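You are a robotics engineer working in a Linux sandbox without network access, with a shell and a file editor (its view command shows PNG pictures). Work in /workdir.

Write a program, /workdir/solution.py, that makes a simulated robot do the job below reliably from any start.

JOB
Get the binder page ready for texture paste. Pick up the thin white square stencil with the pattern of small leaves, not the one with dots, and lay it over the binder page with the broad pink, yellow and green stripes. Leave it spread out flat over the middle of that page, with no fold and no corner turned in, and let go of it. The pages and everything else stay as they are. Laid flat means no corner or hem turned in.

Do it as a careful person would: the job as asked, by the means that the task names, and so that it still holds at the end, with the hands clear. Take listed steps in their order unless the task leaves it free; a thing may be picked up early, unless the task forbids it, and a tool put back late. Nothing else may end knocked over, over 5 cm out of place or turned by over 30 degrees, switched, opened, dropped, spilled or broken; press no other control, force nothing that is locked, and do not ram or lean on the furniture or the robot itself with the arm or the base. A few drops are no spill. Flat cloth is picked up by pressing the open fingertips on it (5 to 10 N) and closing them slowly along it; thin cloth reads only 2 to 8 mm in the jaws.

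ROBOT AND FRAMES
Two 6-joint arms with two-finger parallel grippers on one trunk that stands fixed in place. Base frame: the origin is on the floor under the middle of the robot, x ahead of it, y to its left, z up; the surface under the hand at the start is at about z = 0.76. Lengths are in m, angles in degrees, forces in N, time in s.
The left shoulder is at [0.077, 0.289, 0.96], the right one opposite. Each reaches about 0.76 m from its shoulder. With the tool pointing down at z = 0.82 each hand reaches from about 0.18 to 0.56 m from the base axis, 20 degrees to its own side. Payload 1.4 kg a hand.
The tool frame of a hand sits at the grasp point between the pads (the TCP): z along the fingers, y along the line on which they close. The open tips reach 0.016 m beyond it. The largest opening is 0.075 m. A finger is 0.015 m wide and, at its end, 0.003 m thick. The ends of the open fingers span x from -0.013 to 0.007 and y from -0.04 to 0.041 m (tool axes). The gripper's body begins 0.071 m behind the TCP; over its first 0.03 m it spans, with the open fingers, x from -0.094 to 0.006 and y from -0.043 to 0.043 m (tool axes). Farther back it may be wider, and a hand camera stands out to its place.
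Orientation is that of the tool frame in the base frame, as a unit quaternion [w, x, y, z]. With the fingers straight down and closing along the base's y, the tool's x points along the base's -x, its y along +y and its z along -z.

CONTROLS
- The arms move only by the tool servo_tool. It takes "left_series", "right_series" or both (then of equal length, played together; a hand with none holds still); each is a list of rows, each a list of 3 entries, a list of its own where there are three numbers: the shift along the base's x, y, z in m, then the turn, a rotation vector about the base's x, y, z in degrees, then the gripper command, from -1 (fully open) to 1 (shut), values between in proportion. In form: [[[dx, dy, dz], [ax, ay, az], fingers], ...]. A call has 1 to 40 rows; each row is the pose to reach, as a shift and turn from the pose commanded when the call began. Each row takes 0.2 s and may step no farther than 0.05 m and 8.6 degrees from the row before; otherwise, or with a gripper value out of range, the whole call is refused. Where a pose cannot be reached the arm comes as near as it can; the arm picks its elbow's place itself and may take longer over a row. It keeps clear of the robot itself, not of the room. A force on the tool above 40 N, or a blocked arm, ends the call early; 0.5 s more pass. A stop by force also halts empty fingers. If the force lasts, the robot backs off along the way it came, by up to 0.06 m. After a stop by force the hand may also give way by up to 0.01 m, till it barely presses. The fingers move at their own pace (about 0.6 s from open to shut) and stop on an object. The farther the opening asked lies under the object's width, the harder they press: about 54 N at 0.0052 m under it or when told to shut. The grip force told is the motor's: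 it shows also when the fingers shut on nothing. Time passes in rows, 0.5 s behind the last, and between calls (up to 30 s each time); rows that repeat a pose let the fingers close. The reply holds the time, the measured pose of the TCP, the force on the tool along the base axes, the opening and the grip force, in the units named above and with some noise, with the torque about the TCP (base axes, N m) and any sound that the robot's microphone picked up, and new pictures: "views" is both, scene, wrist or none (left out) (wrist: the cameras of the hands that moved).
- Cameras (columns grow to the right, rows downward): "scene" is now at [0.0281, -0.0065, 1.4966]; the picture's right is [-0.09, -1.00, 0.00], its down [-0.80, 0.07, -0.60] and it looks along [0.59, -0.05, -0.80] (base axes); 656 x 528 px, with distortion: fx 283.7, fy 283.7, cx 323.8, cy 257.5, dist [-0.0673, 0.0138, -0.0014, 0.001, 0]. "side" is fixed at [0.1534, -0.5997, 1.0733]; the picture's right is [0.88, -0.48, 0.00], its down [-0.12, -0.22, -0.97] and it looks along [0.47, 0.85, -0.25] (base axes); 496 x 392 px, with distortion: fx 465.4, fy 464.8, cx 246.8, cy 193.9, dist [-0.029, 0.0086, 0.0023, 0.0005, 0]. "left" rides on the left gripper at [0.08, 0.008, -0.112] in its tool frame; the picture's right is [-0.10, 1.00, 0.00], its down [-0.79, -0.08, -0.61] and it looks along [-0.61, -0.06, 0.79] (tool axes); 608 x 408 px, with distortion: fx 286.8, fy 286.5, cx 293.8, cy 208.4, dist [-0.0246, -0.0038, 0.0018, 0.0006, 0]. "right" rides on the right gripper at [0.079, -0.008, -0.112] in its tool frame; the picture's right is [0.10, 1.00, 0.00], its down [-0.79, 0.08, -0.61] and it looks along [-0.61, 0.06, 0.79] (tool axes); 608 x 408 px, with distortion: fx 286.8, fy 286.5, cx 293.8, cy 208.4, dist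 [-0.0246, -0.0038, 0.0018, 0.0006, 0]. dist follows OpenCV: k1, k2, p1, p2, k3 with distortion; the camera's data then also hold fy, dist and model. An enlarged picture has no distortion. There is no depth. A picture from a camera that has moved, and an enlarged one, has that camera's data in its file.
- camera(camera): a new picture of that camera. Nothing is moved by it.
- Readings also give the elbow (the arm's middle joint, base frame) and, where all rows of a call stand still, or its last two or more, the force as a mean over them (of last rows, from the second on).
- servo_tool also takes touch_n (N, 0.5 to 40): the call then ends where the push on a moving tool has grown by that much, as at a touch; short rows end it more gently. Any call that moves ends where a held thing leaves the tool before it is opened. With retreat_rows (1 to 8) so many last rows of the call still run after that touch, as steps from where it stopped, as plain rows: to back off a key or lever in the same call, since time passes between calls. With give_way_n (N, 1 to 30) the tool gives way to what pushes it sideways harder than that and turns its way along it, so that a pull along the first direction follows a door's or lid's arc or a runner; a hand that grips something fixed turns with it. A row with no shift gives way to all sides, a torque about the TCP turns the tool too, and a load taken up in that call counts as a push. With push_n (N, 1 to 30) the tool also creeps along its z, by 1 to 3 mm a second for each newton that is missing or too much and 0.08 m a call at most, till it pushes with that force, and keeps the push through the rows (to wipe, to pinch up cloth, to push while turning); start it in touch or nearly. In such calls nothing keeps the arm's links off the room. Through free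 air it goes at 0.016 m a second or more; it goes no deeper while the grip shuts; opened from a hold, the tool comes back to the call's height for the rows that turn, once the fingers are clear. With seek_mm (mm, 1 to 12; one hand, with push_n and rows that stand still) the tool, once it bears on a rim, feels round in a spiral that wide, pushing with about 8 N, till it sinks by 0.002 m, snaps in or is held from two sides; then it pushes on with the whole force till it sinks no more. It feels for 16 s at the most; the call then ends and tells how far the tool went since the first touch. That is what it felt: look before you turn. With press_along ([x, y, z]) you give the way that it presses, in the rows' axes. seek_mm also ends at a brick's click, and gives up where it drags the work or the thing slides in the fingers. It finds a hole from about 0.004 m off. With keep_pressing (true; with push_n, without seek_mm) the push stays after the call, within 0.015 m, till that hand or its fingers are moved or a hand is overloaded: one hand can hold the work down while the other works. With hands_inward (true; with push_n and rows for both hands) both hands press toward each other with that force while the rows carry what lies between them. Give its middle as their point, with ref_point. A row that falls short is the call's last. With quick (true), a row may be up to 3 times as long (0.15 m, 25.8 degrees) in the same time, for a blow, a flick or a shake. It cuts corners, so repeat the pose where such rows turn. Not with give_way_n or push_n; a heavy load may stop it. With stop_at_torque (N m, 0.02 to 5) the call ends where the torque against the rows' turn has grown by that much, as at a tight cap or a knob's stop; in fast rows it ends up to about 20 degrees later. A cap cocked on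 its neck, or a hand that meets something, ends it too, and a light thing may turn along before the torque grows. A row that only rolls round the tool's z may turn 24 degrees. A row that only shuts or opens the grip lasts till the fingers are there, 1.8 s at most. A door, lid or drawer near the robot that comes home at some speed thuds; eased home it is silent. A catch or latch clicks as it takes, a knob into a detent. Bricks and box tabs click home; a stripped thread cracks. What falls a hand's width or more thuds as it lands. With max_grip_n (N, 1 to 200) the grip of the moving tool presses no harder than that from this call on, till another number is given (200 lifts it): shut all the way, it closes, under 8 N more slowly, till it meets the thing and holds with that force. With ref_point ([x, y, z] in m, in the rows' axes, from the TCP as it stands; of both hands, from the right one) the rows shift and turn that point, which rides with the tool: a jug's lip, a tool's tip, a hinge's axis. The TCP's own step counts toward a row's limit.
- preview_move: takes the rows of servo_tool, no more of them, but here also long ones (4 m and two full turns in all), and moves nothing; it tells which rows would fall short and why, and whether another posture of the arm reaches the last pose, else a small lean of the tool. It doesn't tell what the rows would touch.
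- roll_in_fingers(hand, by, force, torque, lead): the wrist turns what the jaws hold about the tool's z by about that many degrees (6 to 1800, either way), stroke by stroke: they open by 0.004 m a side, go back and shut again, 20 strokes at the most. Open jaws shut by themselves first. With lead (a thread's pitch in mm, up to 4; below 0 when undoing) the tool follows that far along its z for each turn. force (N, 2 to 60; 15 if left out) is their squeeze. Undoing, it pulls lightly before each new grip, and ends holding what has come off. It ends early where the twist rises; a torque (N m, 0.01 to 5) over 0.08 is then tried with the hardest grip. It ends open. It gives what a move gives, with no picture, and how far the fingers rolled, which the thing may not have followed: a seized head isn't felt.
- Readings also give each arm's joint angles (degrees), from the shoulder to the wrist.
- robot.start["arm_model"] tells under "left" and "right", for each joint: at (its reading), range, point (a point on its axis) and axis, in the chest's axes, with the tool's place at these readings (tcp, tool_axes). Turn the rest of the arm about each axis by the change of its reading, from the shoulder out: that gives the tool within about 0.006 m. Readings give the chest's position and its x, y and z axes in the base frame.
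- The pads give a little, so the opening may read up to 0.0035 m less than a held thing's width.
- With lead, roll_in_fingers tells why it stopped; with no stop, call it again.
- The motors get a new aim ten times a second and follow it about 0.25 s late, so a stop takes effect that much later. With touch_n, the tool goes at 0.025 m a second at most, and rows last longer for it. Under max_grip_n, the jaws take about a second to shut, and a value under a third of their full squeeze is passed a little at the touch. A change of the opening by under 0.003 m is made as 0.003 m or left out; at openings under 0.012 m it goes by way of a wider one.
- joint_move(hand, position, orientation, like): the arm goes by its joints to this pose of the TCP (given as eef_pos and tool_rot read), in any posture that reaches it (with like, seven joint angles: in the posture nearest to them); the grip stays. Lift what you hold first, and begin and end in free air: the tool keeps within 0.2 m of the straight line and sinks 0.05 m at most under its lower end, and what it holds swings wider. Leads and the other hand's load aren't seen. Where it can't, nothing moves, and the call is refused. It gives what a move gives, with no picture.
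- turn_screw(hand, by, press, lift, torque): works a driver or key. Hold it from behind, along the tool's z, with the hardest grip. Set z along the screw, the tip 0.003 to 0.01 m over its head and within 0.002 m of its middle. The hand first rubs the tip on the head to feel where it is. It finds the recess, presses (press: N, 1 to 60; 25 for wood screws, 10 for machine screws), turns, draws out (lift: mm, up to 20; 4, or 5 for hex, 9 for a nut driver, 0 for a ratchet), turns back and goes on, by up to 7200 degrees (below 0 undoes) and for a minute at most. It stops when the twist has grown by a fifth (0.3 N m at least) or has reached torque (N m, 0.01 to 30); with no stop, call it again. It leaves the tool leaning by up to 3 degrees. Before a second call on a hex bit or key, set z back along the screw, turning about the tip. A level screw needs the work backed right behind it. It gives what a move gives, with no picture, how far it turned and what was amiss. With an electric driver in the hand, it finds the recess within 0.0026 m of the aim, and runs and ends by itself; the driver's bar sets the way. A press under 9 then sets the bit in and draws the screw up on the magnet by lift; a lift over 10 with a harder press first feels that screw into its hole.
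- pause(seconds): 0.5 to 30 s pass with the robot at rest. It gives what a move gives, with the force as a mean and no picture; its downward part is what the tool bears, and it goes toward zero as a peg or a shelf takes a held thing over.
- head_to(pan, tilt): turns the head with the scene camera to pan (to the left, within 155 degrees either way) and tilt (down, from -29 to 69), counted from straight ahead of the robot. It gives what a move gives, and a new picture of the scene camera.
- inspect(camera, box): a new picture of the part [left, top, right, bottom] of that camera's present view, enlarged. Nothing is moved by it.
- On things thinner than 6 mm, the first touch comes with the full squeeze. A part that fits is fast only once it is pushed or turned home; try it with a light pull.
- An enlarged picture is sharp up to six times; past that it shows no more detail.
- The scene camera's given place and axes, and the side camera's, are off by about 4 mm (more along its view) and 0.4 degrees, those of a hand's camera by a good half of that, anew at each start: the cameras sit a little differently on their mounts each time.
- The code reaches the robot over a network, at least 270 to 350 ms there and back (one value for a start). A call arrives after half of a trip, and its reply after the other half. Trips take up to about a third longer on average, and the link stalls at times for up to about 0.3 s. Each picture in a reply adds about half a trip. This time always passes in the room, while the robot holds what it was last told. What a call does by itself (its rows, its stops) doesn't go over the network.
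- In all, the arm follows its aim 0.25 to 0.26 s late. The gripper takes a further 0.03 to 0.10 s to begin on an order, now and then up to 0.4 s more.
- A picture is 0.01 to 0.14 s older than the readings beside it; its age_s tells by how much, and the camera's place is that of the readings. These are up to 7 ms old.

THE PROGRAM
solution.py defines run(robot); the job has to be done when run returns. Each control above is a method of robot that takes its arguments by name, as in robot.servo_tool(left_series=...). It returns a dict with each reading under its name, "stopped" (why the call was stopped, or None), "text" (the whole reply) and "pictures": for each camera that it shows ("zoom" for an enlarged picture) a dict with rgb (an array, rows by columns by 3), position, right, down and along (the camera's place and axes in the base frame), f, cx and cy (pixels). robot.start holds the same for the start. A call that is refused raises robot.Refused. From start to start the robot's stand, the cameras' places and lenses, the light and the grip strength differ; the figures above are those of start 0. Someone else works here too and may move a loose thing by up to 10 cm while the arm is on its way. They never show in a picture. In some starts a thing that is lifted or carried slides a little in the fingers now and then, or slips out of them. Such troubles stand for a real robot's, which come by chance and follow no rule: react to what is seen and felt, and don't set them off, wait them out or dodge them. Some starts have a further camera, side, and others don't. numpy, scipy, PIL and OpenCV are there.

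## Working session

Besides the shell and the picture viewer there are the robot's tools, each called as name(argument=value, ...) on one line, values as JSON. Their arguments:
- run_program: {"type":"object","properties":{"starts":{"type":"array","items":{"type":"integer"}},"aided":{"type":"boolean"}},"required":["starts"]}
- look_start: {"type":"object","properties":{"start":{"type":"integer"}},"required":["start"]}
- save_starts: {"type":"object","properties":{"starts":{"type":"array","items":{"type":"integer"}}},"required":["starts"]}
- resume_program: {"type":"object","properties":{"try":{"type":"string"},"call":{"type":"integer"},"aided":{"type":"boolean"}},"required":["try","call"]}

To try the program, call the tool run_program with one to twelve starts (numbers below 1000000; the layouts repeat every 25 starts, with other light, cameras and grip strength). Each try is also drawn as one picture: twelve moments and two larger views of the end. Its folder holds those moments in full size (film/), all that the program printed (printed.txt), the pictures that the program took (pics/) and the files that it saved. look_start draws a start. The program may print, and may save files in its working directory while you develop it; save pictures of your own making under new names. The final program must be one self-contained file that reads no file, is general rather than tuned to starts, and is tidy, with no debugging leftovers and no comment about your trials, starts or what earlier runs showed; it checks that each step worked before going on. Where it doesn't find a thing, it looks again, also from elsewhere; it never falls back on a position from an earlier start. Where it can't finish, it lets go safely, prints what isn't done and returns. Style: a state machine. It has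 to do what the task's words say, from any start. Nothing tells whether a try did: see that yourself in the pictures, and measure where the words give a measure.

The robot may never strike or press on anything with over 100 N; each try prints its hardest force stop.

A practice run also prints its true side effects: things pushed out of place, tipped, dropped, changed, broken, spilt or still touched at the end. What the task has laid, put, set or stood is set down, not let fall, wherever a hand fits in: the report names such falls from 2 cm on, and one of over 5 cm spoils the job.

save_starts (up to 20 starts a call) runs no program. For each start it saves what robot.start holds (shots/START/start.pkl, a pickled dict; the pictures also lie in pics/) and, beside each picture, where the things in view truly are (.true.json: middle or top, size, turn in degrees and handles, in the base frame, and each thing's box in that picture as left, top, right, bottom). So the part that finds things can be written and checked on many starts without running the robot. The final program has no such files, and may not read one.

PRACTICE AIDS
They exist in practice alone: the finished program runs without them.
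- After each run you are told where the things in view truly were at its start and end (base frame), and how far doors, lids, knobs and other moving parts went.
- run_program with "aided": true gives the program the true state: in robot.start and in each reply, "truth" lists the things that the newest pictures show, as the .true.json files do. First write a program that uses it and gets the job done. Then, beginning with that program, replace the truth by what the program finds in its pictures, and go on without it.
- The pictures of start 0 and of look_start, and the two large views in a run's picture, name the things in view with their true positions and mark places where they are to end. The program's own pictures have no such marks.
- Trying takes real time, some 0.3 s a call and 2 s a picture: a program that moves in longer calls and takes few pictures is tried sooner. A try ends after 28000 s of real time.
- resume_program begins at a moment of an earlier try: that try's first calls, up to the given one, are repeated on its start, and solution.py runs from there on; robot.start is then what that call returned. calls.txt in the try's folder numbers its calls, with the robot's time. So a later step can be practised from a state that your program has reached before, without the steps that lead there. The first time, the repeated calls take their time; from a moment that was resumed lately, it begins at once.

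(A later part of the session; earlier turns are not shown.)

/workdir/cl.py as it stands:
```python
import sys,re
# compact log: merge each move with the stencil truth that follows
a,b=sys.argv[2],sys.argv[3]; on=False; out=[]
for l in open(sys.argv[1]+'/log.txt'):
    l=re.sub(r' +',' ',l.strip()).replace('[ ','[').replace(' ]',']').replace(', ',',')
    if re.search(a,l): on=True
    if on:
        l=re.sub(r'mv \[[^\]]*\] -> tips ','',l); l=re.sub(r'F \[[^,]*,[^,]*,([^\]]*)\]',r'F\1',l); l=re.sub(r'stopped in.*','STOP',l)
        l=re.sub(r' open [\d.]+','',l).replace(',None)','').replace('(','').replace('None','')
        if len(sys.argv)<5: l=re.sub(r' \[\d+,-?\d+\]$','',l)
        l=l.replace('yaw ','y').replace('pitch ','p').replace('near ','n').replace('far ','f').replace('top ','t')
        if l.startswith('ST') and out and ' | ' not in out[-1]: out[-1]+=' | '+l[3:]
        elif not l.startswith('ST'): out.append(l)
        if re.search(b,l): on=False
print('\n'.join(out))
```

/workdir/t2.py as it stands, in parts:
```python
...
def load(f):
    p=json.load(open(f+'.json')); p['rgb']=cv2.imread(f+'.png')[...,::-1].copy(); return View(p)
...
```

```bash
cd /workdir; for s in 4 8; do echo "== $s"; python3 cl.py runs/012_start$s '>> held' '## pinch|not done' | head -9 | cut -c1-150; done; echo "== 6"; python3 cl.py runs/012_start6 '## lay' 'after lay' p | head -14 | cut -c1-150; echo "== 5";  python3 cl.py runs/012_start5 '## lay' 'after lay' p | head -14 | cut -c1-150; grep '>> page' runs/012_start6/log.txt | cut -c1-90 | head -12
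```

```text
== 4
>> held 0.18 ST [600,-75,155] y2 p19 n35 f111 cz [99,100,148,147] t194
## survey
46 [305.1 -437.3 211.6] [-0.2 -0.8 0.5] F0.1 w 26.1 0.5 | [350,-436,203] y1 p-1 n36 f111 cz [173,173,168,171] t243
>> page [602.9 -87.3] 1.6 193 stencil [775.8 165.3] -15.4 0
## judge
## approach
62 [304.6 -438.1 212.8] [0. -0.9 0.3] F-2.6 w 75.0 0.1 | [247,-430,1] y176 p-2 n152 f153 cz [6,2,0,0] t7
63 [558.2 -71.6 146.2] [-8.7 23.4 -0.5] F0.6 w 75.0 0.1
64 sight True 105 [568.7 -72.7 138.8] [-8.8 24.3 0.6] off [10.5 -1. -7.4]
== 8
>> held 0.15 ST [594,-33,108] y3 p-23 n34 f119 cz [113,103,48,55] t171
## survey
41 [301.6 -439.3 215.] [-0.2 -0.5 -0.1] F-2.9 w 26.8 0.3 | [328,-431,168] y6 p-53 n34 f119 cz [214,205,88,99] t249
>> page [606.6 -35.6] 1.6 189 stencil [699. 220.1] -16.1 0
## judge
## approach
77 [301.2 -440.7 215.7] [-0.2 -0.6 -0.2] F-0.1 w 75.0 0.2 | [237,-420,1] y-0 p-1 n152 f153 cz [2,3,0,1] t5
78 [524.6 -8.3 135.4] [-9.5 24.4 -0.7] F0.7 w 75.0 0.2
79 sight False 0 [524.6 -8.3 135.4] [-9.5 24.4 -0.7] off [0. 0. 0.]
== 6
## lay
43 [572.4 20.6 85.1] [2.4 35. -1.6] F0.5 w 26.6 0.3 | [602,16,93] y4 p34 n42 f109 cz [27,21,104,108] t150 [602,16]
44 sight True 84 [572.8 20.5 83.9] [2.5 35. -1.5] off [-0.7 2. -3.6]
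45 [573.3 21.3 69.2] [1.6 36.1 0.3] F-0.6 w 26.6 0.5 | [602,17,78] y3 p35 n43 f109 cz [12,5,89,96] t136 [602,16]
46 sight True 90 [573.5 21. 68.9] [1.6 36.1 0.2] off [-0.5 1.8 -3.9]
47 [574.5 22.8 58.3] [1.3 36.8 0.8] F0.2 w 26.6 0.6 | [604,17,69] y6 p34 n54 f109 cz [2,1,80,86] t126 [601,9]
48 [575. 22.6 56.6] [1.1 37. 0.8] F-0.2 w 37.7 0.3 | [605,16,66] y4 p32 n78 f125 cz [3,1,77,85] t117 [598,6]
49 [577.4 24.3 46.6] [0.8 37.8 1.6] F1.5 w 37.7 0.7 | [610,17,30] y1 p-2 n72 f132 cz [10,1,1,1] t69 [598,6]
50 [577.9 25.3 33.3] [0.7 38. 1.8] F2.8 w 37.7 0.8 | [611,18,23] y2 p0 n90 f140 cz [1,1,1,1] t54 [598,4]
51 [577.2 25.7 15.7] [0.7 37.9 1.7] F0.7 w 74.7 0.2 | [615,23,2] y1 p-2 n152 f153 cz [8,4,2,1] t9 [598,4]
52 [577.1 24.7 14.5] [0.9 37.7 1.6] F1.0 w 74.7 0.0
53 [554.1 19.9 82.4] [2.1 36. 0.1] F-3.0 w 74.7 0.1
>> after lay ST [615,23,2] y1 p-2 n152 f153 cz [8,4,2,1] t9 [598,4]
== 5
## lay
42 [551.7 -29.7 101.9] [2.4 24.7 0.1] F-2.0 w 26.4 0.1 | [585,-32,75] y3 p-38 n23 f107 cz [97,95,3,8] t150 [602,-34]
43 sight True 93 [552.2 -29.7 102.2] [2.3 24.6 -0.2] off [-2.9 0.4 -6.3]
44 [552.8 -29.6 60.4] [2.1 24.8 -0.3] F-0.3 w 26.4 0.6 | [597,-33,47] y1 p-12 n28 f111 cz [34,31,1,1] t101 [602,-34]
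45 sight True 101 [552.9 -29.8 59.9] [2.1 25. -0.3] off [-2.7 0.2 -6.8]
46 [553.3 -29.9 51.4] [1.9 25.5 0.1] F0.1 w 26.4 0.2 | [598,-33,42] y1 p-8 n28 f111 cz [23,20,1,1] t91 [602,-34]
47 [553.7 -29.7 53.] [1.7 25.6 -0.1] F-0.4 w 37.6 0.5 | [599,-33,42] y1 p-9 n47 f123 cz [26,23,1,1] t91 [602,-34]
48 [555.8 -28.4 43.1] [1.3 26.4 0.4] F1.6 w 37.6 0.2 | [602,-32,36] y1 p-4 n49 f126 cz [14,11,1,1] t80 [602,-34]
49 [556.7 -27.8 34.1] [1.4 26.6 0.6] F1.7 w 37.6 0.6 | [604,-32,31] y1 p-0 n52 f127 cz [3,1,1,1] t70 [602,-34]
50 [557. -27.5 20.9] [1.1 27. 0.8] F1.0 w 74.8 0.1 | [609,-29,2] y1 p-1 n152 f153 cz [4,3,2,1] t8 [601,-37]
51 [557. -27.6 20.8] [1.1 27. 0.8] F1.5 w 74.8 0.0
52 [532.9 -32.3 90.2] [1.4 25.1 0.1] F-1.8 w 74.8 0.1
>> after lay ST [609,-29,2] y1 p-1 n152 f153 cz [4,3,2,1] t8 [601,-37]
   >> page [612.7  22. ] 1.8 0 stencil [ 387.6 -145.6] 2.5 0
   >> page [608.5   9.9] 10.8 118 stencil [627.4  28.8] 1.3 496
   >> page [617.2   5.9] 20.3 113 stencil [632.4  27.7] 11.1 510
   >> page [624.6   5.9] 35.9 145 stencil [633.8  35.3] 24.4 510
   >> page [622.8  -1.9] 36.5 132 stencil [632.6  25.3] 24.6 483
   >> page [621.4  -6.4] 37.2 129 stencil [634.   16.1] 24.3 481
   >> page [614.6  -1. ] 38.1 146 stencil [631.5  17.4] 25.8 508
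   >> page [606.6   2.4] 39.1 130 stencil [623.5  22. ] 27.5 476
   >> page [598.8   7.1] 39.2 147 stencil [619.3  24.1] 28.4 512
   >> page [596.8  -2.5] 40.2 148 stencil [617.1  15.4] 28.1 486
   >> page [586.8   0.2] 40.3 145 stencil [609.5  18.7] 28.8 518
   >> page [580.6  -3.4] 42.6 175 stencil [706.8 279.6] -16.1 0
```

```bash
cd /workdir && cat > t5.py <<'E'
import pickle,numpy as np,cv2
ims=[]
for s in (4,5,7,8):
    log=pickle.load(open(f'runs/012_start{s}/log.pkl','rb'))
    cams=[i for i,(n,k,r) in enumerate(log) if n=='camera']
    txt=open(f'runs/012_start{s}/log.txt').read().split('\n')
    j=[i for i,l in enumerate(txt) if '>> held' in l][0]
    n=int([l for l in txt[:j] if 'sight' in l][-1].split()[0])-1
    k=cams.index(n)
    ims.append(np.hstack([log[cams[q]][2]['pictures']['right']['rgb'] for q in (k-2,k-1,k)]))
cv2.imwrite('v/a.png',cv2.resize(np.vstack(ims)[...,::-1],None,fx=0.8,fy=0.8,interpolation=cv2.INTER_AREA))
E
python3 t5.py
```

```text
(no output)
```

View /workdir/v/a.png

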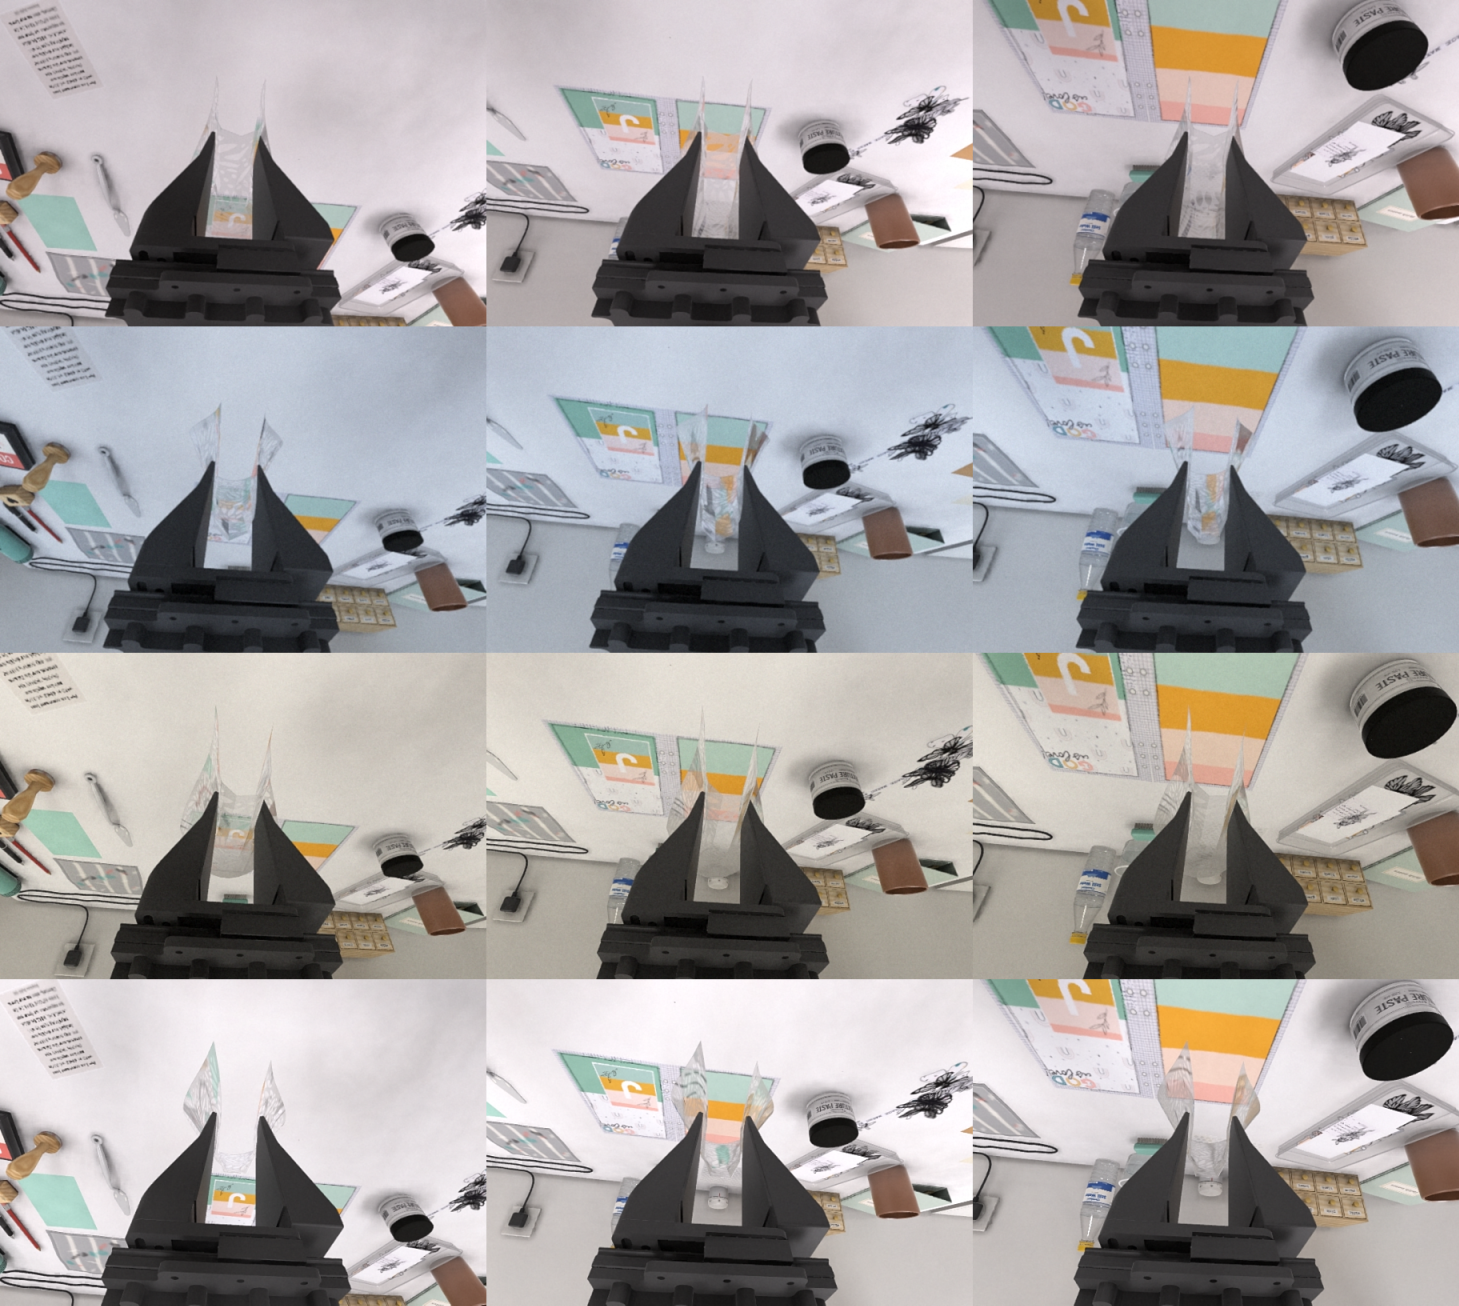

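```bash
cd /workdir && ls && cat main.py
```

```text
cl.py
dbg.py
devlib.py
devlib2.py
e1.py
e2.py
e3.py
e4.py
e5.py
e6.py
ela.py
exp.py
kin.py
lg.py
lm.py
main.py
mk.sh
mont.py
pans.txt
percep.py
pics
pl.py
runs
shots
sm.sh
solution.py
start0
summ.py
t1.py
t2.py
t3.py
t4.py
t5.py
tune.py
v
vis.py
"""Lay the leaf stencil flat over the middle of the striped binder page.

The head camera finds both things. The hand camera, matched against their patterns, tells where
the hand truly is. The stencil creases if it is pinched shut, so the fingertips only push it up
into a round arch, carry it by that arch, and let it spring flat on the page.
"""
import copy
from collections import Counter

import cv2
import numpy as np
from scipy.ndimage import map_coordinates
from scipy.optimize import least_squares, minimize
from scipy.spatial.transform import Rotation

TABLE_Z = 0.76
SIDE = 0.153                        # edge of the square stencil
PAGE = (0.21, 0.148)                # length and width of a binder page
STRIPES_OFF_MIDDLE = 0.0047         # the stripes leave a punched margin on one side

SHOULDER = np.array([0.06, -0.30])  # about which the right arm swings
FINGERTIPS = np.array([-0.003, 0.0, 0.016])
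OPEN = 0.075

INSET = 0.045                       # from the stencil's near edge to the fingertips
PINCH_GAP = 0.054
PRESSES = ((10, 0.018), (11, 0.017), (13, 0.015))
ARCH = ((-1, 0.051), (0.001, 0.048), (0.004, 0.045), (0.009, 0.042), (0.016, 0.039), (0.023, 0.036),
        (0.030, 0.033), (0.036, 0.030), (0.041, 0.027))
LEAN = 0
CARRY_HEIGHT = 0.14                 # of the fingertips above the table
LAY_HEIGHT = 0.040                  # at which the hanging edges reach the page

CENTRED = 0.018
FLAT = 0.015


# ---------------------------------------------------------------- geometry

def axes(yaw):
    """Forward and left unit vectors on the table for a heading in degrees."""
    c, s = np.cos(np.radians(yaw)), np.sin(np.radians(yaw))
    return np.array([c, s]), np.array([-s, c])


def wrap(angle, period=360.0):
    return (angle + period / 2) % period - period / 2


class View:
    """A picture with its camera."""

    def __init__(self, picture):
        self.rgb = np.asarray(picture["rgb"])
        self.pos = np.array(picture["position"], float)
        frame = np.array([picture["right"], picture["down"], picture["along"]], float)
        self.rot = Rotation.from_matrix(frame.T).as_matrix()
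        self.lens = np.array([[picture["f"], 0, picture["cx"]],
                              [0, picture.get("fy", picture["f"]), picture["cy"]], [0, 0, 1.0]])
        self.dist = np.array(picture.get("dist", np.zeros(5)), float)

    def moved(self, pos, rot):
        view = copy.copy(self)
        view.pos, view.rot = pos, rot
        return view

    def project(self, points):
        local = (np.asarray(points, float) - self.pos) @ self.rot
        depth = np.maximum(local[..., 2], 1e-3)
        x, y = (np.clip(local[..., i] / depth, -1.8, 1.8) for i in (0, 1))
        k1, k2, p1, p2, k3 = self.dist
        r = x * x + y * y
        u = x * k + 2 * p1 * x * y + p2 * (r + 2 * x * x)
        v = y * k + p1 * (r + 2 * y * y) + 2 * p2 * x * y
        return np.stack([self.lens[0, 0] * u + self.lens[0, 2],
                         self.lens[1, 1] * v + self.lens[1, 2]], -1)


class Grid:
    """A raster on the table, seen from above: its heading is up, its left is left."""

    def __init__(self, middle, half_length, half_width, yaw=0.0, cell=0.001):
        self.middle, self.yaw, self.cell = np.array(middle[:2], float), yaw, cell
        self.h, self.w = 2 * round(half_length / cell) + 1, 2 * round(half_width / cell) + 1
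        self.ahead, self.left = axes(yaw)

    def world(self, u, v):
        u, v = np.asarray(u, float)[..., None], np.asarray(v, float)[..., None]
        xy = self.middle - self.cell * ((v - self.h // 2) * self.ahead + (u - self.w // 2) * self.left)
        return np.concatenate([xy, np.full(u.shape, TABLE_Z)], -1)

    def cells(self):
        return self.world(*np.meshgrid(np.arange(self.w), np.arange(self.h)))

    def sample(self, view, image):
        """The image as seen from above, and where the picture covers the raster."""
        uv = view.project(self.cells()).astype(np.float32)
        height, width = image.shape[:2]
        seen = (uv[..., 0] > 1) & (uv[..., 0] < width - 2) & (uv[..., 1] > 1) & (uv[..., 1] < height - 2)
        top = cv2.remap(image, uv[..., 0], uv[..., 1], cv2.INTER_LINEAR, borderMode=cv2.BORDER_REPLICATE)
        return top, seen


# ---------------------------------------------------------------- pictures

def blur(image, sigma):
    return cv2.GaussianBlur(np.asarray(image, np.float32), (0, 0), sigma)


def grow(mask, size):
    return cv2.dilate(mask.astype(np.uint8), np.ones((size, size), np.uint8)) > 0


def local_mean(image, mask, sigma):
    return blur(image * mask, sigma) / (blur(mask, sigma) + 1e-4)


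def from_above(grid, view):
    """Colours on the raster, and where they are not hidden by the dark hands."""
    rgb = view.rgb.astype(np.float32)
    grey = blur(rgb.mean(2), 1.0)
    dark = grow(grey < 0.42 * np.percentile(grey, 80), 7)
    top, seen = grid.sample(view, rgb)
    return top, seen & (grid.sample(view, dark.astype(np.float32))[0] < 0.5)


def fine_contrast(top, seen):
    """Relative brightness at the scale of a few cells."""
    level = np.log(top.mean(2) + 5)
    return (local_mean(level, seen, 0.8) - local_mean(level, seen, 4.0)) * seen


def texture(grid, view):
    """Fine contrast evened out in strength, so that faint and bold patterns weigh alike."""
    top, seen = from_above(grid, view)
    fine = fine_contrast(top, seen)
    return fine / np.sqrt(local_mean(fine * fine, seen, 8.0) + 0.004 ** 2), seen


def white_balanced(top, seen):
    """Colours relative to the white table."""
    grey = top.mean(2)
    low, high = np.percentile(grey[seen], [55, 95])
    pale = top[seen & (grey >= low) & (grey <= high)]
    return top / np.median(pale, axis=0)


def square_kernel(half, yaw, size):
    a, b = np.meshgrid(np.arange(-size, size + 1.0), np.arange(-size, size + 1.0))
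    c, s = np.cos(np.radians(yaw)), np.sin(np.radians(yaw))
    return (np.maximum(abs(a * c - b * s), abs(a * s + b * c)) <= half).astype(np.float32)


def faint_squares(grid, view):
    """Stencil-sized squares of faint white-on-white pattern, best first, as (middle, yaw)."""
    top, seen = from_above(grid, view)
    if seen.sum() < 20000:
        return []
    colour = white_balanced(blur(top, 1.0), seen)
    tint = (colour.max(2) - colour.min(2)) / (colour.max(2) + 1e-3)
    fine = fine_contrast(top, seen)
    pale = seen & ~grow((tint > 0.12) | (colour.mean(2) < 0.7) | (fine < -0.09), 5)
    if pale.sum() < 20000:
        return []
    strength = np.sqrt(local_mean(blur(fine, 0.7) ** 2, pale, 4.0))
    grain = np.percentile(strength[pale], 30) + 1e-4
    patterned = np.clip(strength / grain - 1.3, 0, 1) * pale
    small = cv2.resize(patterned.astype(np.float32), None, fx=0.25, fy=0.25, interpolation=cv2.INTER_AREA)
    half = SIDE / 2 / grid.cell / 4
    turns = np.arange(-45, 45, 5)
    scores = []
    for yaw in turns:
        inner, outer = (square_kernel(half + d, yaw, int(1.5 * half) + 6) for d in (-0.5, 4.0))
        ring = outer - square_kernel(half + 1, yaw, int(1.5 * half) + 6)
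        kernel = inner / inner.sum() - 0.5 * ring / ring.sum()
        scores.append(cv2.filter2D(small, -1, kernel, borderType=cv2.BORDER_CONSTANT))
    best, turn = np.max(scores, 0), np.argmax(scores, 0)
    found = []
    while len(found) < 3 and best.max() > 0.3:
        v, u = np.unravel_index(best.argmax(), best.shape)
        found.append((grid.world(4 * u + 1.5, 4 * v + 1.5)[:2], float(turns[turn[v, u]])))
        cv2.circle(best, (int(u), int(v)), int(1.6 * half), 0, -1)
    return found


def fit_square(view, middle, yaw):
    """Fit the stencil's bright rim near a rough pose; gives (middle, yaw) or None."""
    grid = Grid(middle, 0.115, 0.115, yaw)
    pattern, seen = texture(grid, view)
    along = np.linspace(-0.95, 0.95, 70)

    def rim(du, dv, turn, half):
        total = []
        for quarter in range(4):
            out, side = axes(90 * quarter - turn)
            line = np.array([grid.w // 2 + du, grid.h // 2 + dv]) + half * (out + along[:, None] * side)
            inside, outside = (map_coordinates(pattern, (line + d * out).T[::-1], order=1) for d in (-1.6, 1.8))
            total.append(np.mean(inside - outside))
        return np.array(total)

    half = SIDE / 2 / grid.cell
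    rough = []
    for turn in np.arange(-8, 8.1, 1.0):
        spin = cv2.getRotationMatrix2D((grid.w // 2, grid.h // 2), -turn, 1.0)
        upright = cv2.warpAffine(pattern, spin, (grid.w, grid.h))
        band = slice(grid.w // 2 - int(half) + 8, grid.w // 2 + int(half) - 8)
        shifts, total = [], 0.0
        for profile in (upright[band].mean(0), upright[:, band].mean(1)):
            at = lambda x: np.interp(x, np.arange(len(profile)), profile)
            c = grid.w // 2 + np.arange(-22, 22.1, 0.5)
            score = at(c - half + 1.6) - at(c - half - 1.8) + at(c + half - 1.6) - at(c + half + 1.8)
            shifts.append(c[score.argmax()])
            total += score.max()
        u, v = cv2.invertAffineTransform(spin) @ [*shifts, 1]
        rough.append((total, u - grid.w // 2, v - grid.h // 2, turn))
    start = np.array([*max(rough)[1:], half])
    simplex = np.vstack([start, start + 0.7 * np.eye(4)])
    du, dv, turn, half = minimize(lambda x: -rim(*x).sum(), start, method="Nelder-Mead",
                                  options={"initial_simplex": simplex, "xatol": 0.02}).x
    if np.sort(rim(du, dv, turn, half))[1] < 0.45 or abs(2 * half * grid.cell - SIDE) > 0.008:
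        return None
    return grid.world(grid.w // 2 + du, grid.h // 2 + dv)[:2], wrap(yaw + turn, 90)


def regularity(view, middle, yaw):
    """How much the pattern repeats itself: high for rows of dots, low for scattered leaves."""
    pattern, seen = texture(Grid(middle, 0.065, 0.065, yaw), view)
    pattern = blur(pattern, 1.0)
    reach = 22
    likeness = cv2.matchTemplate(pattern, pattern[reach:-reach, reach:-reach], cv2.TM_CCOEFF_NORMED)
    cv2.circle(likeness, (reach, reach), 6, 0, -1)
    return likeness.max()


def striped_page(grid, view):
    """The page with broad green, yellow and pink stripes: (middle, heading from green to pink)."""
    top, seen = from_above(grid, view)
    if seen.sum() < 2000:
        return None
    colour = white_balanced(blur(top, 0.8), seen)
    r, g, b = np.moveaxis(colour / (colour.max(2, keepdims=True) + 1e-3), 2, 0)
    bright = seen & (colour.max(2) > 0.55)
    yellow = bright & (r > 0.97) & (g > 0.55) & (g < 0.88) & (g - b > 0.2)
    green = bright & (g - r > 0.035) & (g - b > -0.02) & (r > 0.6)
    pink = bright & (r > 0.97) & (r - g > 0.05) & (r - b > 0.08) & (g - b < 0.2) & (g > 0.55)
    size = max(3, int(0.006 / grid.cell) | 1)
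    solid = lambda m: cv2.morphologyEx(m.astype(np.uint8), cv2.MORPH_OPEN, np.ones((size, size), np.uint8))
    count, labels, stats, _ = cv2.connectedComponentsWithStats(solid(yellow))
    cells = grid.cells()[..., :2]
    best = None
    for label in 1 + np.flatnonzero(stats[1:, cv2.CC_STAT_AREA] * grid.cell ** 2 > 0.003):
        band = cells[labels == label]
        long_axis = np.linalg.eigh(np.cov(band.T))[1][:, 1]
        for sign in (90, -90):
            yaw = np.degrees(np.arctan2(long_axis[1], long_axis[0])) + sign
            ahead, left = axes(yaw)
            x, y = (cells - band.mean(0)) @ ahead, (cells - band.mean(0)) @ left
            strip = abs(y) < 0.045
            near, far = strip & (x < -0.035) & (x > -0.065), strip & (x > 0.035) & (x < 0.105)
            score = min(green[near].mean(), pink[far].mean()) if near.any() and far.any() else 0
            if score > 0.6 and (best is None or score > best[0]):
                best = score, label, yaw
    if best is None:
        return None
    _, label, yaw = best
    stripes = cv2.morphologyEx((yellow | green | pink).astype(np.uint8), cv2.MORPH_CLOSE, np.ones((3, 3), np.uint8))
    _, parts = cv2.connectedComponents(solid(stripes))
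    card = cells[parts == np.bincount(parts[labels == label]).argmax()]
    box = cv2.boxPoints(cv2.minAreaRect((1000 * card).astype(np.float32))) / 1000
    edge = box[1] - box[0]
    yaw = wrap(yaw + wrap(np.degrees(np.arctan2(edge[1], edge[0])) - yaw, 90))
    ahead, left = axes(yaw)
    whole = abs(np.ptp(box @ ahead) - 0.2) < 0.02 and abs(np.ptp(box @ left) - 0.123) < 0.015
    return (box.mean(0) - STRIPES_OFF_MIDDLE * left, yaw) if whole else None


def match_patches(known, known_mask, image, image_mask, half, reach, step):
    """Where patches of a known pattern show in an image, as (cells in known, cells in image)."""
    padded = cv2.copyMakeBorder(image, *[reach] * 4, cv2.BORDER_CONSTANT, value=0)
    pairs = []
    for v in range(half, known.shape[0] - half, step):
        for u in range(half, known.shape[1] - half, step):
            patch = np.s_[v - half:v + half + 1, u - half:u + half + 1]
            if known_mask[patch].mean() < 0.95 or not image_mask[v, u] or known[patch].std() < 0.55:
                continue
            around = padded[v - half:v + half + 2 * reach + 1, u - half:u + half + 2 * reach + 1]
            likeness = cv2.matchTemplate(around, known[patch], cv2.TM_CCOEFF_NORMED)
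            _, best, _, (i, j) = cv2.minMaxLoc(likeness)
            if best < 0.45 or min(i, j) < 2 or max(i, j) > 2 * reach - 2:
                continue
            q = likeness[j - 1:j + 2, i - 1:i + 2]
            cross = (q[0, 0] + q[2, 2] - q[0, 2] - q[2, 0]) / 4
            bend = -np.array([[np.diff(q[1], 2)[0], cross], [cross, np.diff(q[:, 1], 2)[0]]])
            weak, strong = np.linalg.eigvalsh(bend)
            if weak > 0.12 * strong:
                du, dv = np.linalg.solve(bend, [(q[1, 2] - q[1, 0]) / 2, (q[2, 1] - q[0, 1]) / 2])
                pairs.append([u, v, u + i - reach + du, v + j - reach + dv])
    pairs = np.reshape(pairs, (-1, 4))
    return pairs[:, :2], pairs[:, 2:]


class Landmark:
    """A flat thing on the table, known by its pose and its pattern."""

    def __init__(self, view, middle, yaw, length, width):
        self.grid = Grid(middle, length / 2 + 0.045, width / 2 + 0.045, yaw)
        self.pattern, seen = texture(self.grid, view)
        spread = abs(self.local(self.grid.cells()))
        self.mask = seen & (spread[..., 0] < length / 2 + 0.005) & (spread[..., 1] < width / 2 + 0.005)

    @property
    def middle(self):
        return self.grid.middle

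    @property
    def yaw(self):
        return self.grid.yaw

    def local(self, points):
        """Points as (ahead, left) of the thing's middle."""
        return (points[..., :2] - self.middle) @ np.transpose(axes(self.yaw))

    def placed(self, middle, yaw):
        other = copy.copy(self)
        other.grid = Grid(middle, self.grid.h // 2 * self.grid.cell, self.grid.w // 2 * self.grid.cell, yaw)
< truncated lines 365-455 >
...+ 0.004 ** 2)).astype(np.float32))
    likeness = cv2.matchTemplate(strips[0][v - 40:v + 110, u - 36:u + 36], strips[1][v - 25:v + 95, u - 30:u + 30],
                                 cv2.TM_CCOEFF_NORMED)
    return likeness.max()


# ---------------------------------------------------------------- the robot

class Blocked(Exception):
    """A move through what should be free air was stopped."""


def attitude(yaw, tilt):
    """Tool axes with the fingers down, leaning forward by tilt, and level with each other."""
    return Rotation.from_euler("ZYX", [yaw, -tilt, 0], degrees=True).as_matrix() @ np.diag([-1.0, 1.0, -1.0])


def tilt_to_reach(point):
    """The farther out the fingertips go, the more the fingers have to lean."""
    return float(np.clip((np.linalg.norm(point[:2] - SHOULDER) - 0.46) / 0.004, 0, 38))


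def above(point, height):
    return np.array([point[0], point[1], TABLE_Z + height])


class Hand:
    """One arm, steered by its fingertips, with the readings corrected by what its camera has seen."""

    def __init__(self, robot, side):
        self.robot, self.side, self.opening = robot, side, OPEN
        self.forget()
        self.take(robot.start)

    def forget(self):
        self.offset, self.skew = np.zeros(3), np.eye(3)

    def take(self, reply):
        w, x, y, z = reply[self.side + "_tool_rot"]
        self.read_rot = Rotation.from_quat([x, y, z, w]).as_matrix()
        self.read_tips = np.array(reply[self.side + "_eef_pos"]) + self.read_rot @ FINGERTIPS
        self.push = reply[self.side + "_ft_force"][2]

    @property
    def rot(self):
        return self.skew @ self.read_rot

    @property
    def tips(self):
        return self.read_tips + self.offset

    @property
    def height(self):
        return self.tips[2] - TABLE_Z

    @property
    def yaw(self):
        return np.degrees(np.arctan2(-self.rot[0, 1], self.rot[1, 1]))

    def move(self, shift=(0, 0, 0), turn=(0, 0, 0), opening=None, step=0.03, rows=1, **options):
        """Shift and turn the tool in even rows; tells whether a touch ended the move."""
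        shift, turn = np.array(shift, float), np.array(turn, float)
        start, self.opening = self.opening, opening or self.opening
        rows = min(40, int(np.ceil(max(rows, np.linalg.norm(shift) / step, np.linalg.norm(turn) / (200 * step)))))
        series = [[(part * shift).tolist(), (part * turn).tolist(),
                   float(1 - 2 * (start + part * (self.opening - start)) / OPEN)]
                  for part in np.linspace(0, 1, rows + 1)[1:]]
        reply = self.robot.servo_tool(**{self.side + "_series": series}, **options)
        self.take(reply)
        return reply["stopped"]

    def go(self, tips, rot=None, step=0.03):
        rot = self.rot if rot is None else rot
        shift = tips - self.tips - (rot - self.rot) @ FINGERTIPS
        stopped = self.move(shift, Rotation.from_matrix(rot @ self.rot.T).as_rotvec(degrees=True), step=step)
        if stopped:
            raise Blocked(stopped)

    def look(self):
        """A picture of the hand's camera, with the corrected camera pose."""
        view = View(self.robot.camera(camera=self.side)["pictures"][self.side])
        return view.moved(self.tips + self.skew @ (view.pos - self.read_tips), self.skew @ view.rot)

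    def sight(self, thing, least):
        """Correct the readings against a thing on the table; tells whether the thing was seen."""
        self.view = self.look()
        true = thing.sight(self.view, least)
        if true is None:
            return False
        turn = true.rot @ self.view.rot.T
        self.offset = true.pos + turn @ (self.tips - self.view.pos) - self.read_tips
        self.skew, self.view = turn @ self.skew, true
        return True


class Head:
    """The scene camera."""

    def __init__(self, robot):
        self.robot, self.view = robot, None

    def turn(self, pan, tilt):
        self.view = View(self.robot.head_to(pan=pan, tilt=tilt)["pictures"]["scene"])

    def zoom(self, point, half):
        """An enlarged picture of the table for about half metres around a point."""
        target = above(point, 0)
        height, width = self.view.rgb.shape[:2]
        reach = half * self.view.lens[0, 0] / ((target - self.view.pos) @ self.view.rot[:, 2])
        size = np.minimum([reach * width / height, reach], [width / 2 - 1, height / 2 - 1])
        centre = np.clip(self.view.project(target), size, np.array([width, height]) - size)
        box = [int(edge) for edge in (*(centre - size), *(centre + size))]
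        return View(self.robot.inspect(camera="scene", box=box)["pictures"]["zoom"])


# ---------------------------------------------------------------- the job

class Job:
    """Each state is a method that does one step, checks it and returns the next state."""

    # Head pan and tilt, and how far out the hands wait, for each new look at the table.
    LOOKS = ((-10, 55, 0.44), (-25, 48, 0.54), (12, 60, 0.50))
    TILES = ((0.50, -0.12), (0.50, 0.30), (0.50, -0.52), (0.80, -0.25), (0.80, 0.20))

    def __init__(self, robot):
        self.hand, self.idle, self.head = Hand(robot, "right"), Hand(robot, "left"), Head(robot)
        self.page = self.stencil = None
        self.holding = False
        self.grip = None            # the stencil's middle and heading, from the fingertips and the hand's heading
        self.visits = Counter()
        self.undone = "the stencil is not on the page"

    def run(self):
        state = self.survey
        while state:
            self.visits[state.__name__] += 1
            print(state.__name__)
            try:
                state = state() if self.visits[state.__name__] <= 12 else self.give_up()
            except (Blocked, self.hand.robot.Refused) as reason:
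                print("stopped:", reason)
                state = self.back_off if state != self.give_up else None

    # ------------------------------------------------------------ finding things

    def clear_hands(self, out):
        for hand, side in ((self.hand, -1), (self.idle, 1)):
            if hand.height < CARRY_HEIGHT - 0.02:
                hand.go(above(hand.tips, CARRY_HEIGHT), step=0.015)
            hand.forget()
            rest = above([0.30, side * out], 0.22)
            if np.linalg.norm(hand.tips - rest) > 0.03:
                hand.go(rest, attitude(0, 0), step=0.02 if self.holding else 0.035)

    def find_again(self, thing, least):
        """A known thing: where it was, else anywhere near."""
        return (thing.settle(self.head.zoom(thing.middle, 0.13), least)
                or self.seek(thing, self.head.zoom(thing.middle, 0.25), thing.middle, least))

    def seek(self, thing, view, middle, least):
        guess = thing.search(view, middle)
        return guess.settle(self.head.zoom(guess.middle, 0.13), least)

    def find_page(self):
        page = self.page and self.find_again(self.page, 30)
        if page:
            return page
        rough = striped_page(Grid([0.6, 0], 0.4, 0.7, cell=0.002), self.head.view)
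        if rough:
            view = self.head.zoom(rough[0], 0.14)
            pose = striped_page(Grid(rough[0], 0.16, 0.16), view)
            return pose and Landmark(view, *pose, *PAGE)
        return None

    def find_stencil(self):
        if self.stencil:
            stencil = self.find_again(self.stencil.placed(self.expected, self.stencil.yaw), 80)
            if stencil:
                return stencil
        for tile in self.TILES:
            wide = self.head.zoom(tile, 0.25)
            if self.stencil:
                stencil = self.seek(self.stencil, wide, tile, 80) or self.seek(self.stencil.mirrored(), wide, tile, 80)
                if stencil:
                    return stencil
            for rough in faint_squares(Grid(tile, 0.35, 0.42), wide):
                view = self.head.zoom(rough[0], 0.11)
                pose = fit_square(view, *rough)
                if pose and regularity(view, *pose) < 0.5:
                    return Landmark(view, *pose, SIDE, SIDE)
        return None

    # ------------------------------------------------------------ states

    def survey(self):
        """With the hands out of the way, see where the page and the stencil are."""
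        for pan, tilt, out in self.LOOKS:
            self.clear_hands(out)
            self.head.turn(pan, tilt)
            page = self.find_page()
            stencil = page and self.find_stencil()
            if page and (stencil or self.holding):
                break
        else:
            self.undone = "the leaf stencil was not found" if page else "the striped page was not found"
            return self.give_up
        self.page = page
        if not stencil:
            return self.carry
        self.stencil, self.expected, self.holding = stencil, stencil.middle, False
        return self.judge

    def judge(self):
        """Is the stencil flat over the middle of the page?"""
        off = np.linalg.norm(self.stencil.middle - self.page.middle)
        if off > CENTRED:
            self.undone = f"the stencil lies {1000 * off:.0f} mm from the middle of the page"
            return self.approach if self.visits["lay"] < 3 else self.give_up
        bulge = self.stencil.bulge(self.head.zoom(self.stencil.middle, 0.11))
        if bulge > FLAT:
            self.undone = "the stencil is over the middle of the page, but was not seen to lie flat"
            return self.give_up
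        print(f"done: the stencil lies {1000 * off:.0f} mm from the page's middle, flat within {1000 * bulge:.0f} mm")
        return None

    def approach(self):
        """Bring the open, level fingertips over the near half of the stencil."""
        yaw = wrap(self.stencil.yaw, 90)
        spot = self.stencil.middle - (SIDE / 2 - INSET) * axes(yaw)[0]
        rot = attitude(yaw, tilt_to_reach(spot))
        self.hand.move(opening=OPEN, rows=3)
        for height in (0.085, 0.05, 0.03, 0.017):
            self.hand.go(above(spot, height), rot, step=0.035)
            if not self.hand.sight(self.stencil, 60):
                return self.survey
        return self.pinch

    def drawn_in(self):
        """How far the stencil's right and left sides have followed their fingers inward."""
        known, shown = self.stencil.match(self.hand.look(), 8, 22, 4)
        ahead, left = axes(self.hand.yaw)
        place = (known - self.hand.tips)[:, :2]
        beside = abs(place @ ahead) < 0.03
        moved = [(known - shown)[beside & (side * (place @ left) > OPEN / 2), :2] @ left * side for side in (-1, 1)]
        return np.array([np.median(m) if len(m) >= 3 else 0.0 for m in moved])

    def pinch(self):
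        """Press the fingertips on the stencil and close them till it arches up between them."""
        hand = self.hand
        hand.move([0, 0, -0.045], step=0.004, touch_n=4)
        self.floor, self.lean = hand.read_tips[2], LEAN
        for push, enough in PRESSES:
            hand.move(rows=8, push_n=push, press_along=[0, 0, -1])
            if not hand.sight(self.stencil, 40) or abs(self.stencil.local(hand.tips)).max() > SIDE / 2:
                break
            self.pickup = hand.tips
            self.grip = (np.array(axes(hand.yaw)) @ (self.stencil.middle - hand.tips[:2]),
                         wrap(self.stencil.yaw - hand.yaw, 90))
            hand.move(opening=PINCH_GAP, rows=5)
            right, left = self.drawn_in()
            print("drawn", round(1000 * right, 1), round(1000 * left, 1))
            if right + left > enough:
                return self.lift
            # The finger that slid gets more of the load.
            roll = np.clip(100 * (left - right), -0.8, 0.8)
            hand.move(turn=[*(roll * axes(hand.yaw)[0]), 0], opening=OPEN, rows=4)
        hand.move([0, 0, 0.06], step=0.01)
        return self.survey

    def lift(self):
        """Rise, narrowing the arch just enough to keep hold: only as its sides hang down can it bend safely."""
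        hand = self.hand
        self.holding = True
        hand.move([0, 0, 0.0018 * max(hand.push - 3, 0)], rows=4)
        for _ in range(30):
            rise = hand.read_tips[2] - self.floor
            gap = min(gap for height, gap in ARCH if rise >= height)
            if gap <= 0.036 and self.lean:
                hand.move(turn=-self.lean * hand.rot[:, 1], step=0.015, ref_point=(hand.rot @ FINGERTIPS).tolist())
                self.lean = 0
            hand.move([0, 0, 0.003 if rise < 0.01 else 0.005], opening=min(gap, hand.opening))
            if gap == ARCH[-1][1]:
                break
        hand.go(above(hand.tips, CARRY_HEIGHT), step=0.01)
        return self.survey if hand.sight(self.stencil, 60) else self.carry

    def laying_pose(self):
        """Where the fingertips go, and the tool's axes there, to have the stencil square on the page."""
        reach, turn = self.grip
        yaw = wrap(self.page.yaw, 90) - turn
        spot = self.page.middle - reach @ np.array(axes(yaw))
        return spot, attitude(yaw, tilt_to_reach(spot))

    def carry(self):
        """Come to the page from its near side, high enough for the stencil to hang clear."""
        hand = self.hand
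        spot, rot = self.laying_pose()
        hand.go(above(spot - [0.14, 0], CARRY_HEIGHT), rot, step=0.018)
        before = hand.look()
        hand.go(above(spot, CARRY_HEIGHT), rot, step=0.015)
        seen = hand.sight(self.page, 25)
        self.held = rides_along(before, hand.view, hand.tips)
        self.expected = self.page.middle
        return self.lay if seen and self.held > 0.3 else self.survey

    def lay(self):
        """Lower the stencil till its edges meet the page, and open while going on down."""
        hand = self.hand
        spot, rot = self.laying_pose()
        for height in (0.10, 0.07):
            hand.go(above(spot, height), rot, step=0.008)
            hand.sight(self.page, 25)
        hand.go(above(spot, 0.052), rot, step=0.005)
        hand.move(opening=0.038, rows=3)
        for _ in range(3):
            if hand.height > 0.036:
                hand.move([0, 0, 0.032 - hand.height], step=0.005)
        hand.move([0, 0, -0.015], opening=OPEN, rows=6)
        self.holding = False
        hand.move(rows=2)
        hand.move([-0.02, 0, 0.09], step=0.01)
        return self.survey

    def back_off(self):
        self.hand.move([0, 0, 0.05], step=0.01)
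        return self.survey

    def give_up(self):
        """Put down whatever is held, take the hands away and say what is not done."""
        print("not done:", self.undone)
        if self.holding:
            self.hand.go(above(self.pickup, CARRY_HEIGHT), attitude(0, 0), step=0.018)
            self.hand.go(above(self.pickup, LAY_HEIGHT), step=0.006)
            self.hand.move([0, 0, -0.018], opening=OPEN, rows=6)
            self.holding = False
        self.clear_hands(self.LOOKS[0][2])


def run(robot):
    Job(robot).run()
```

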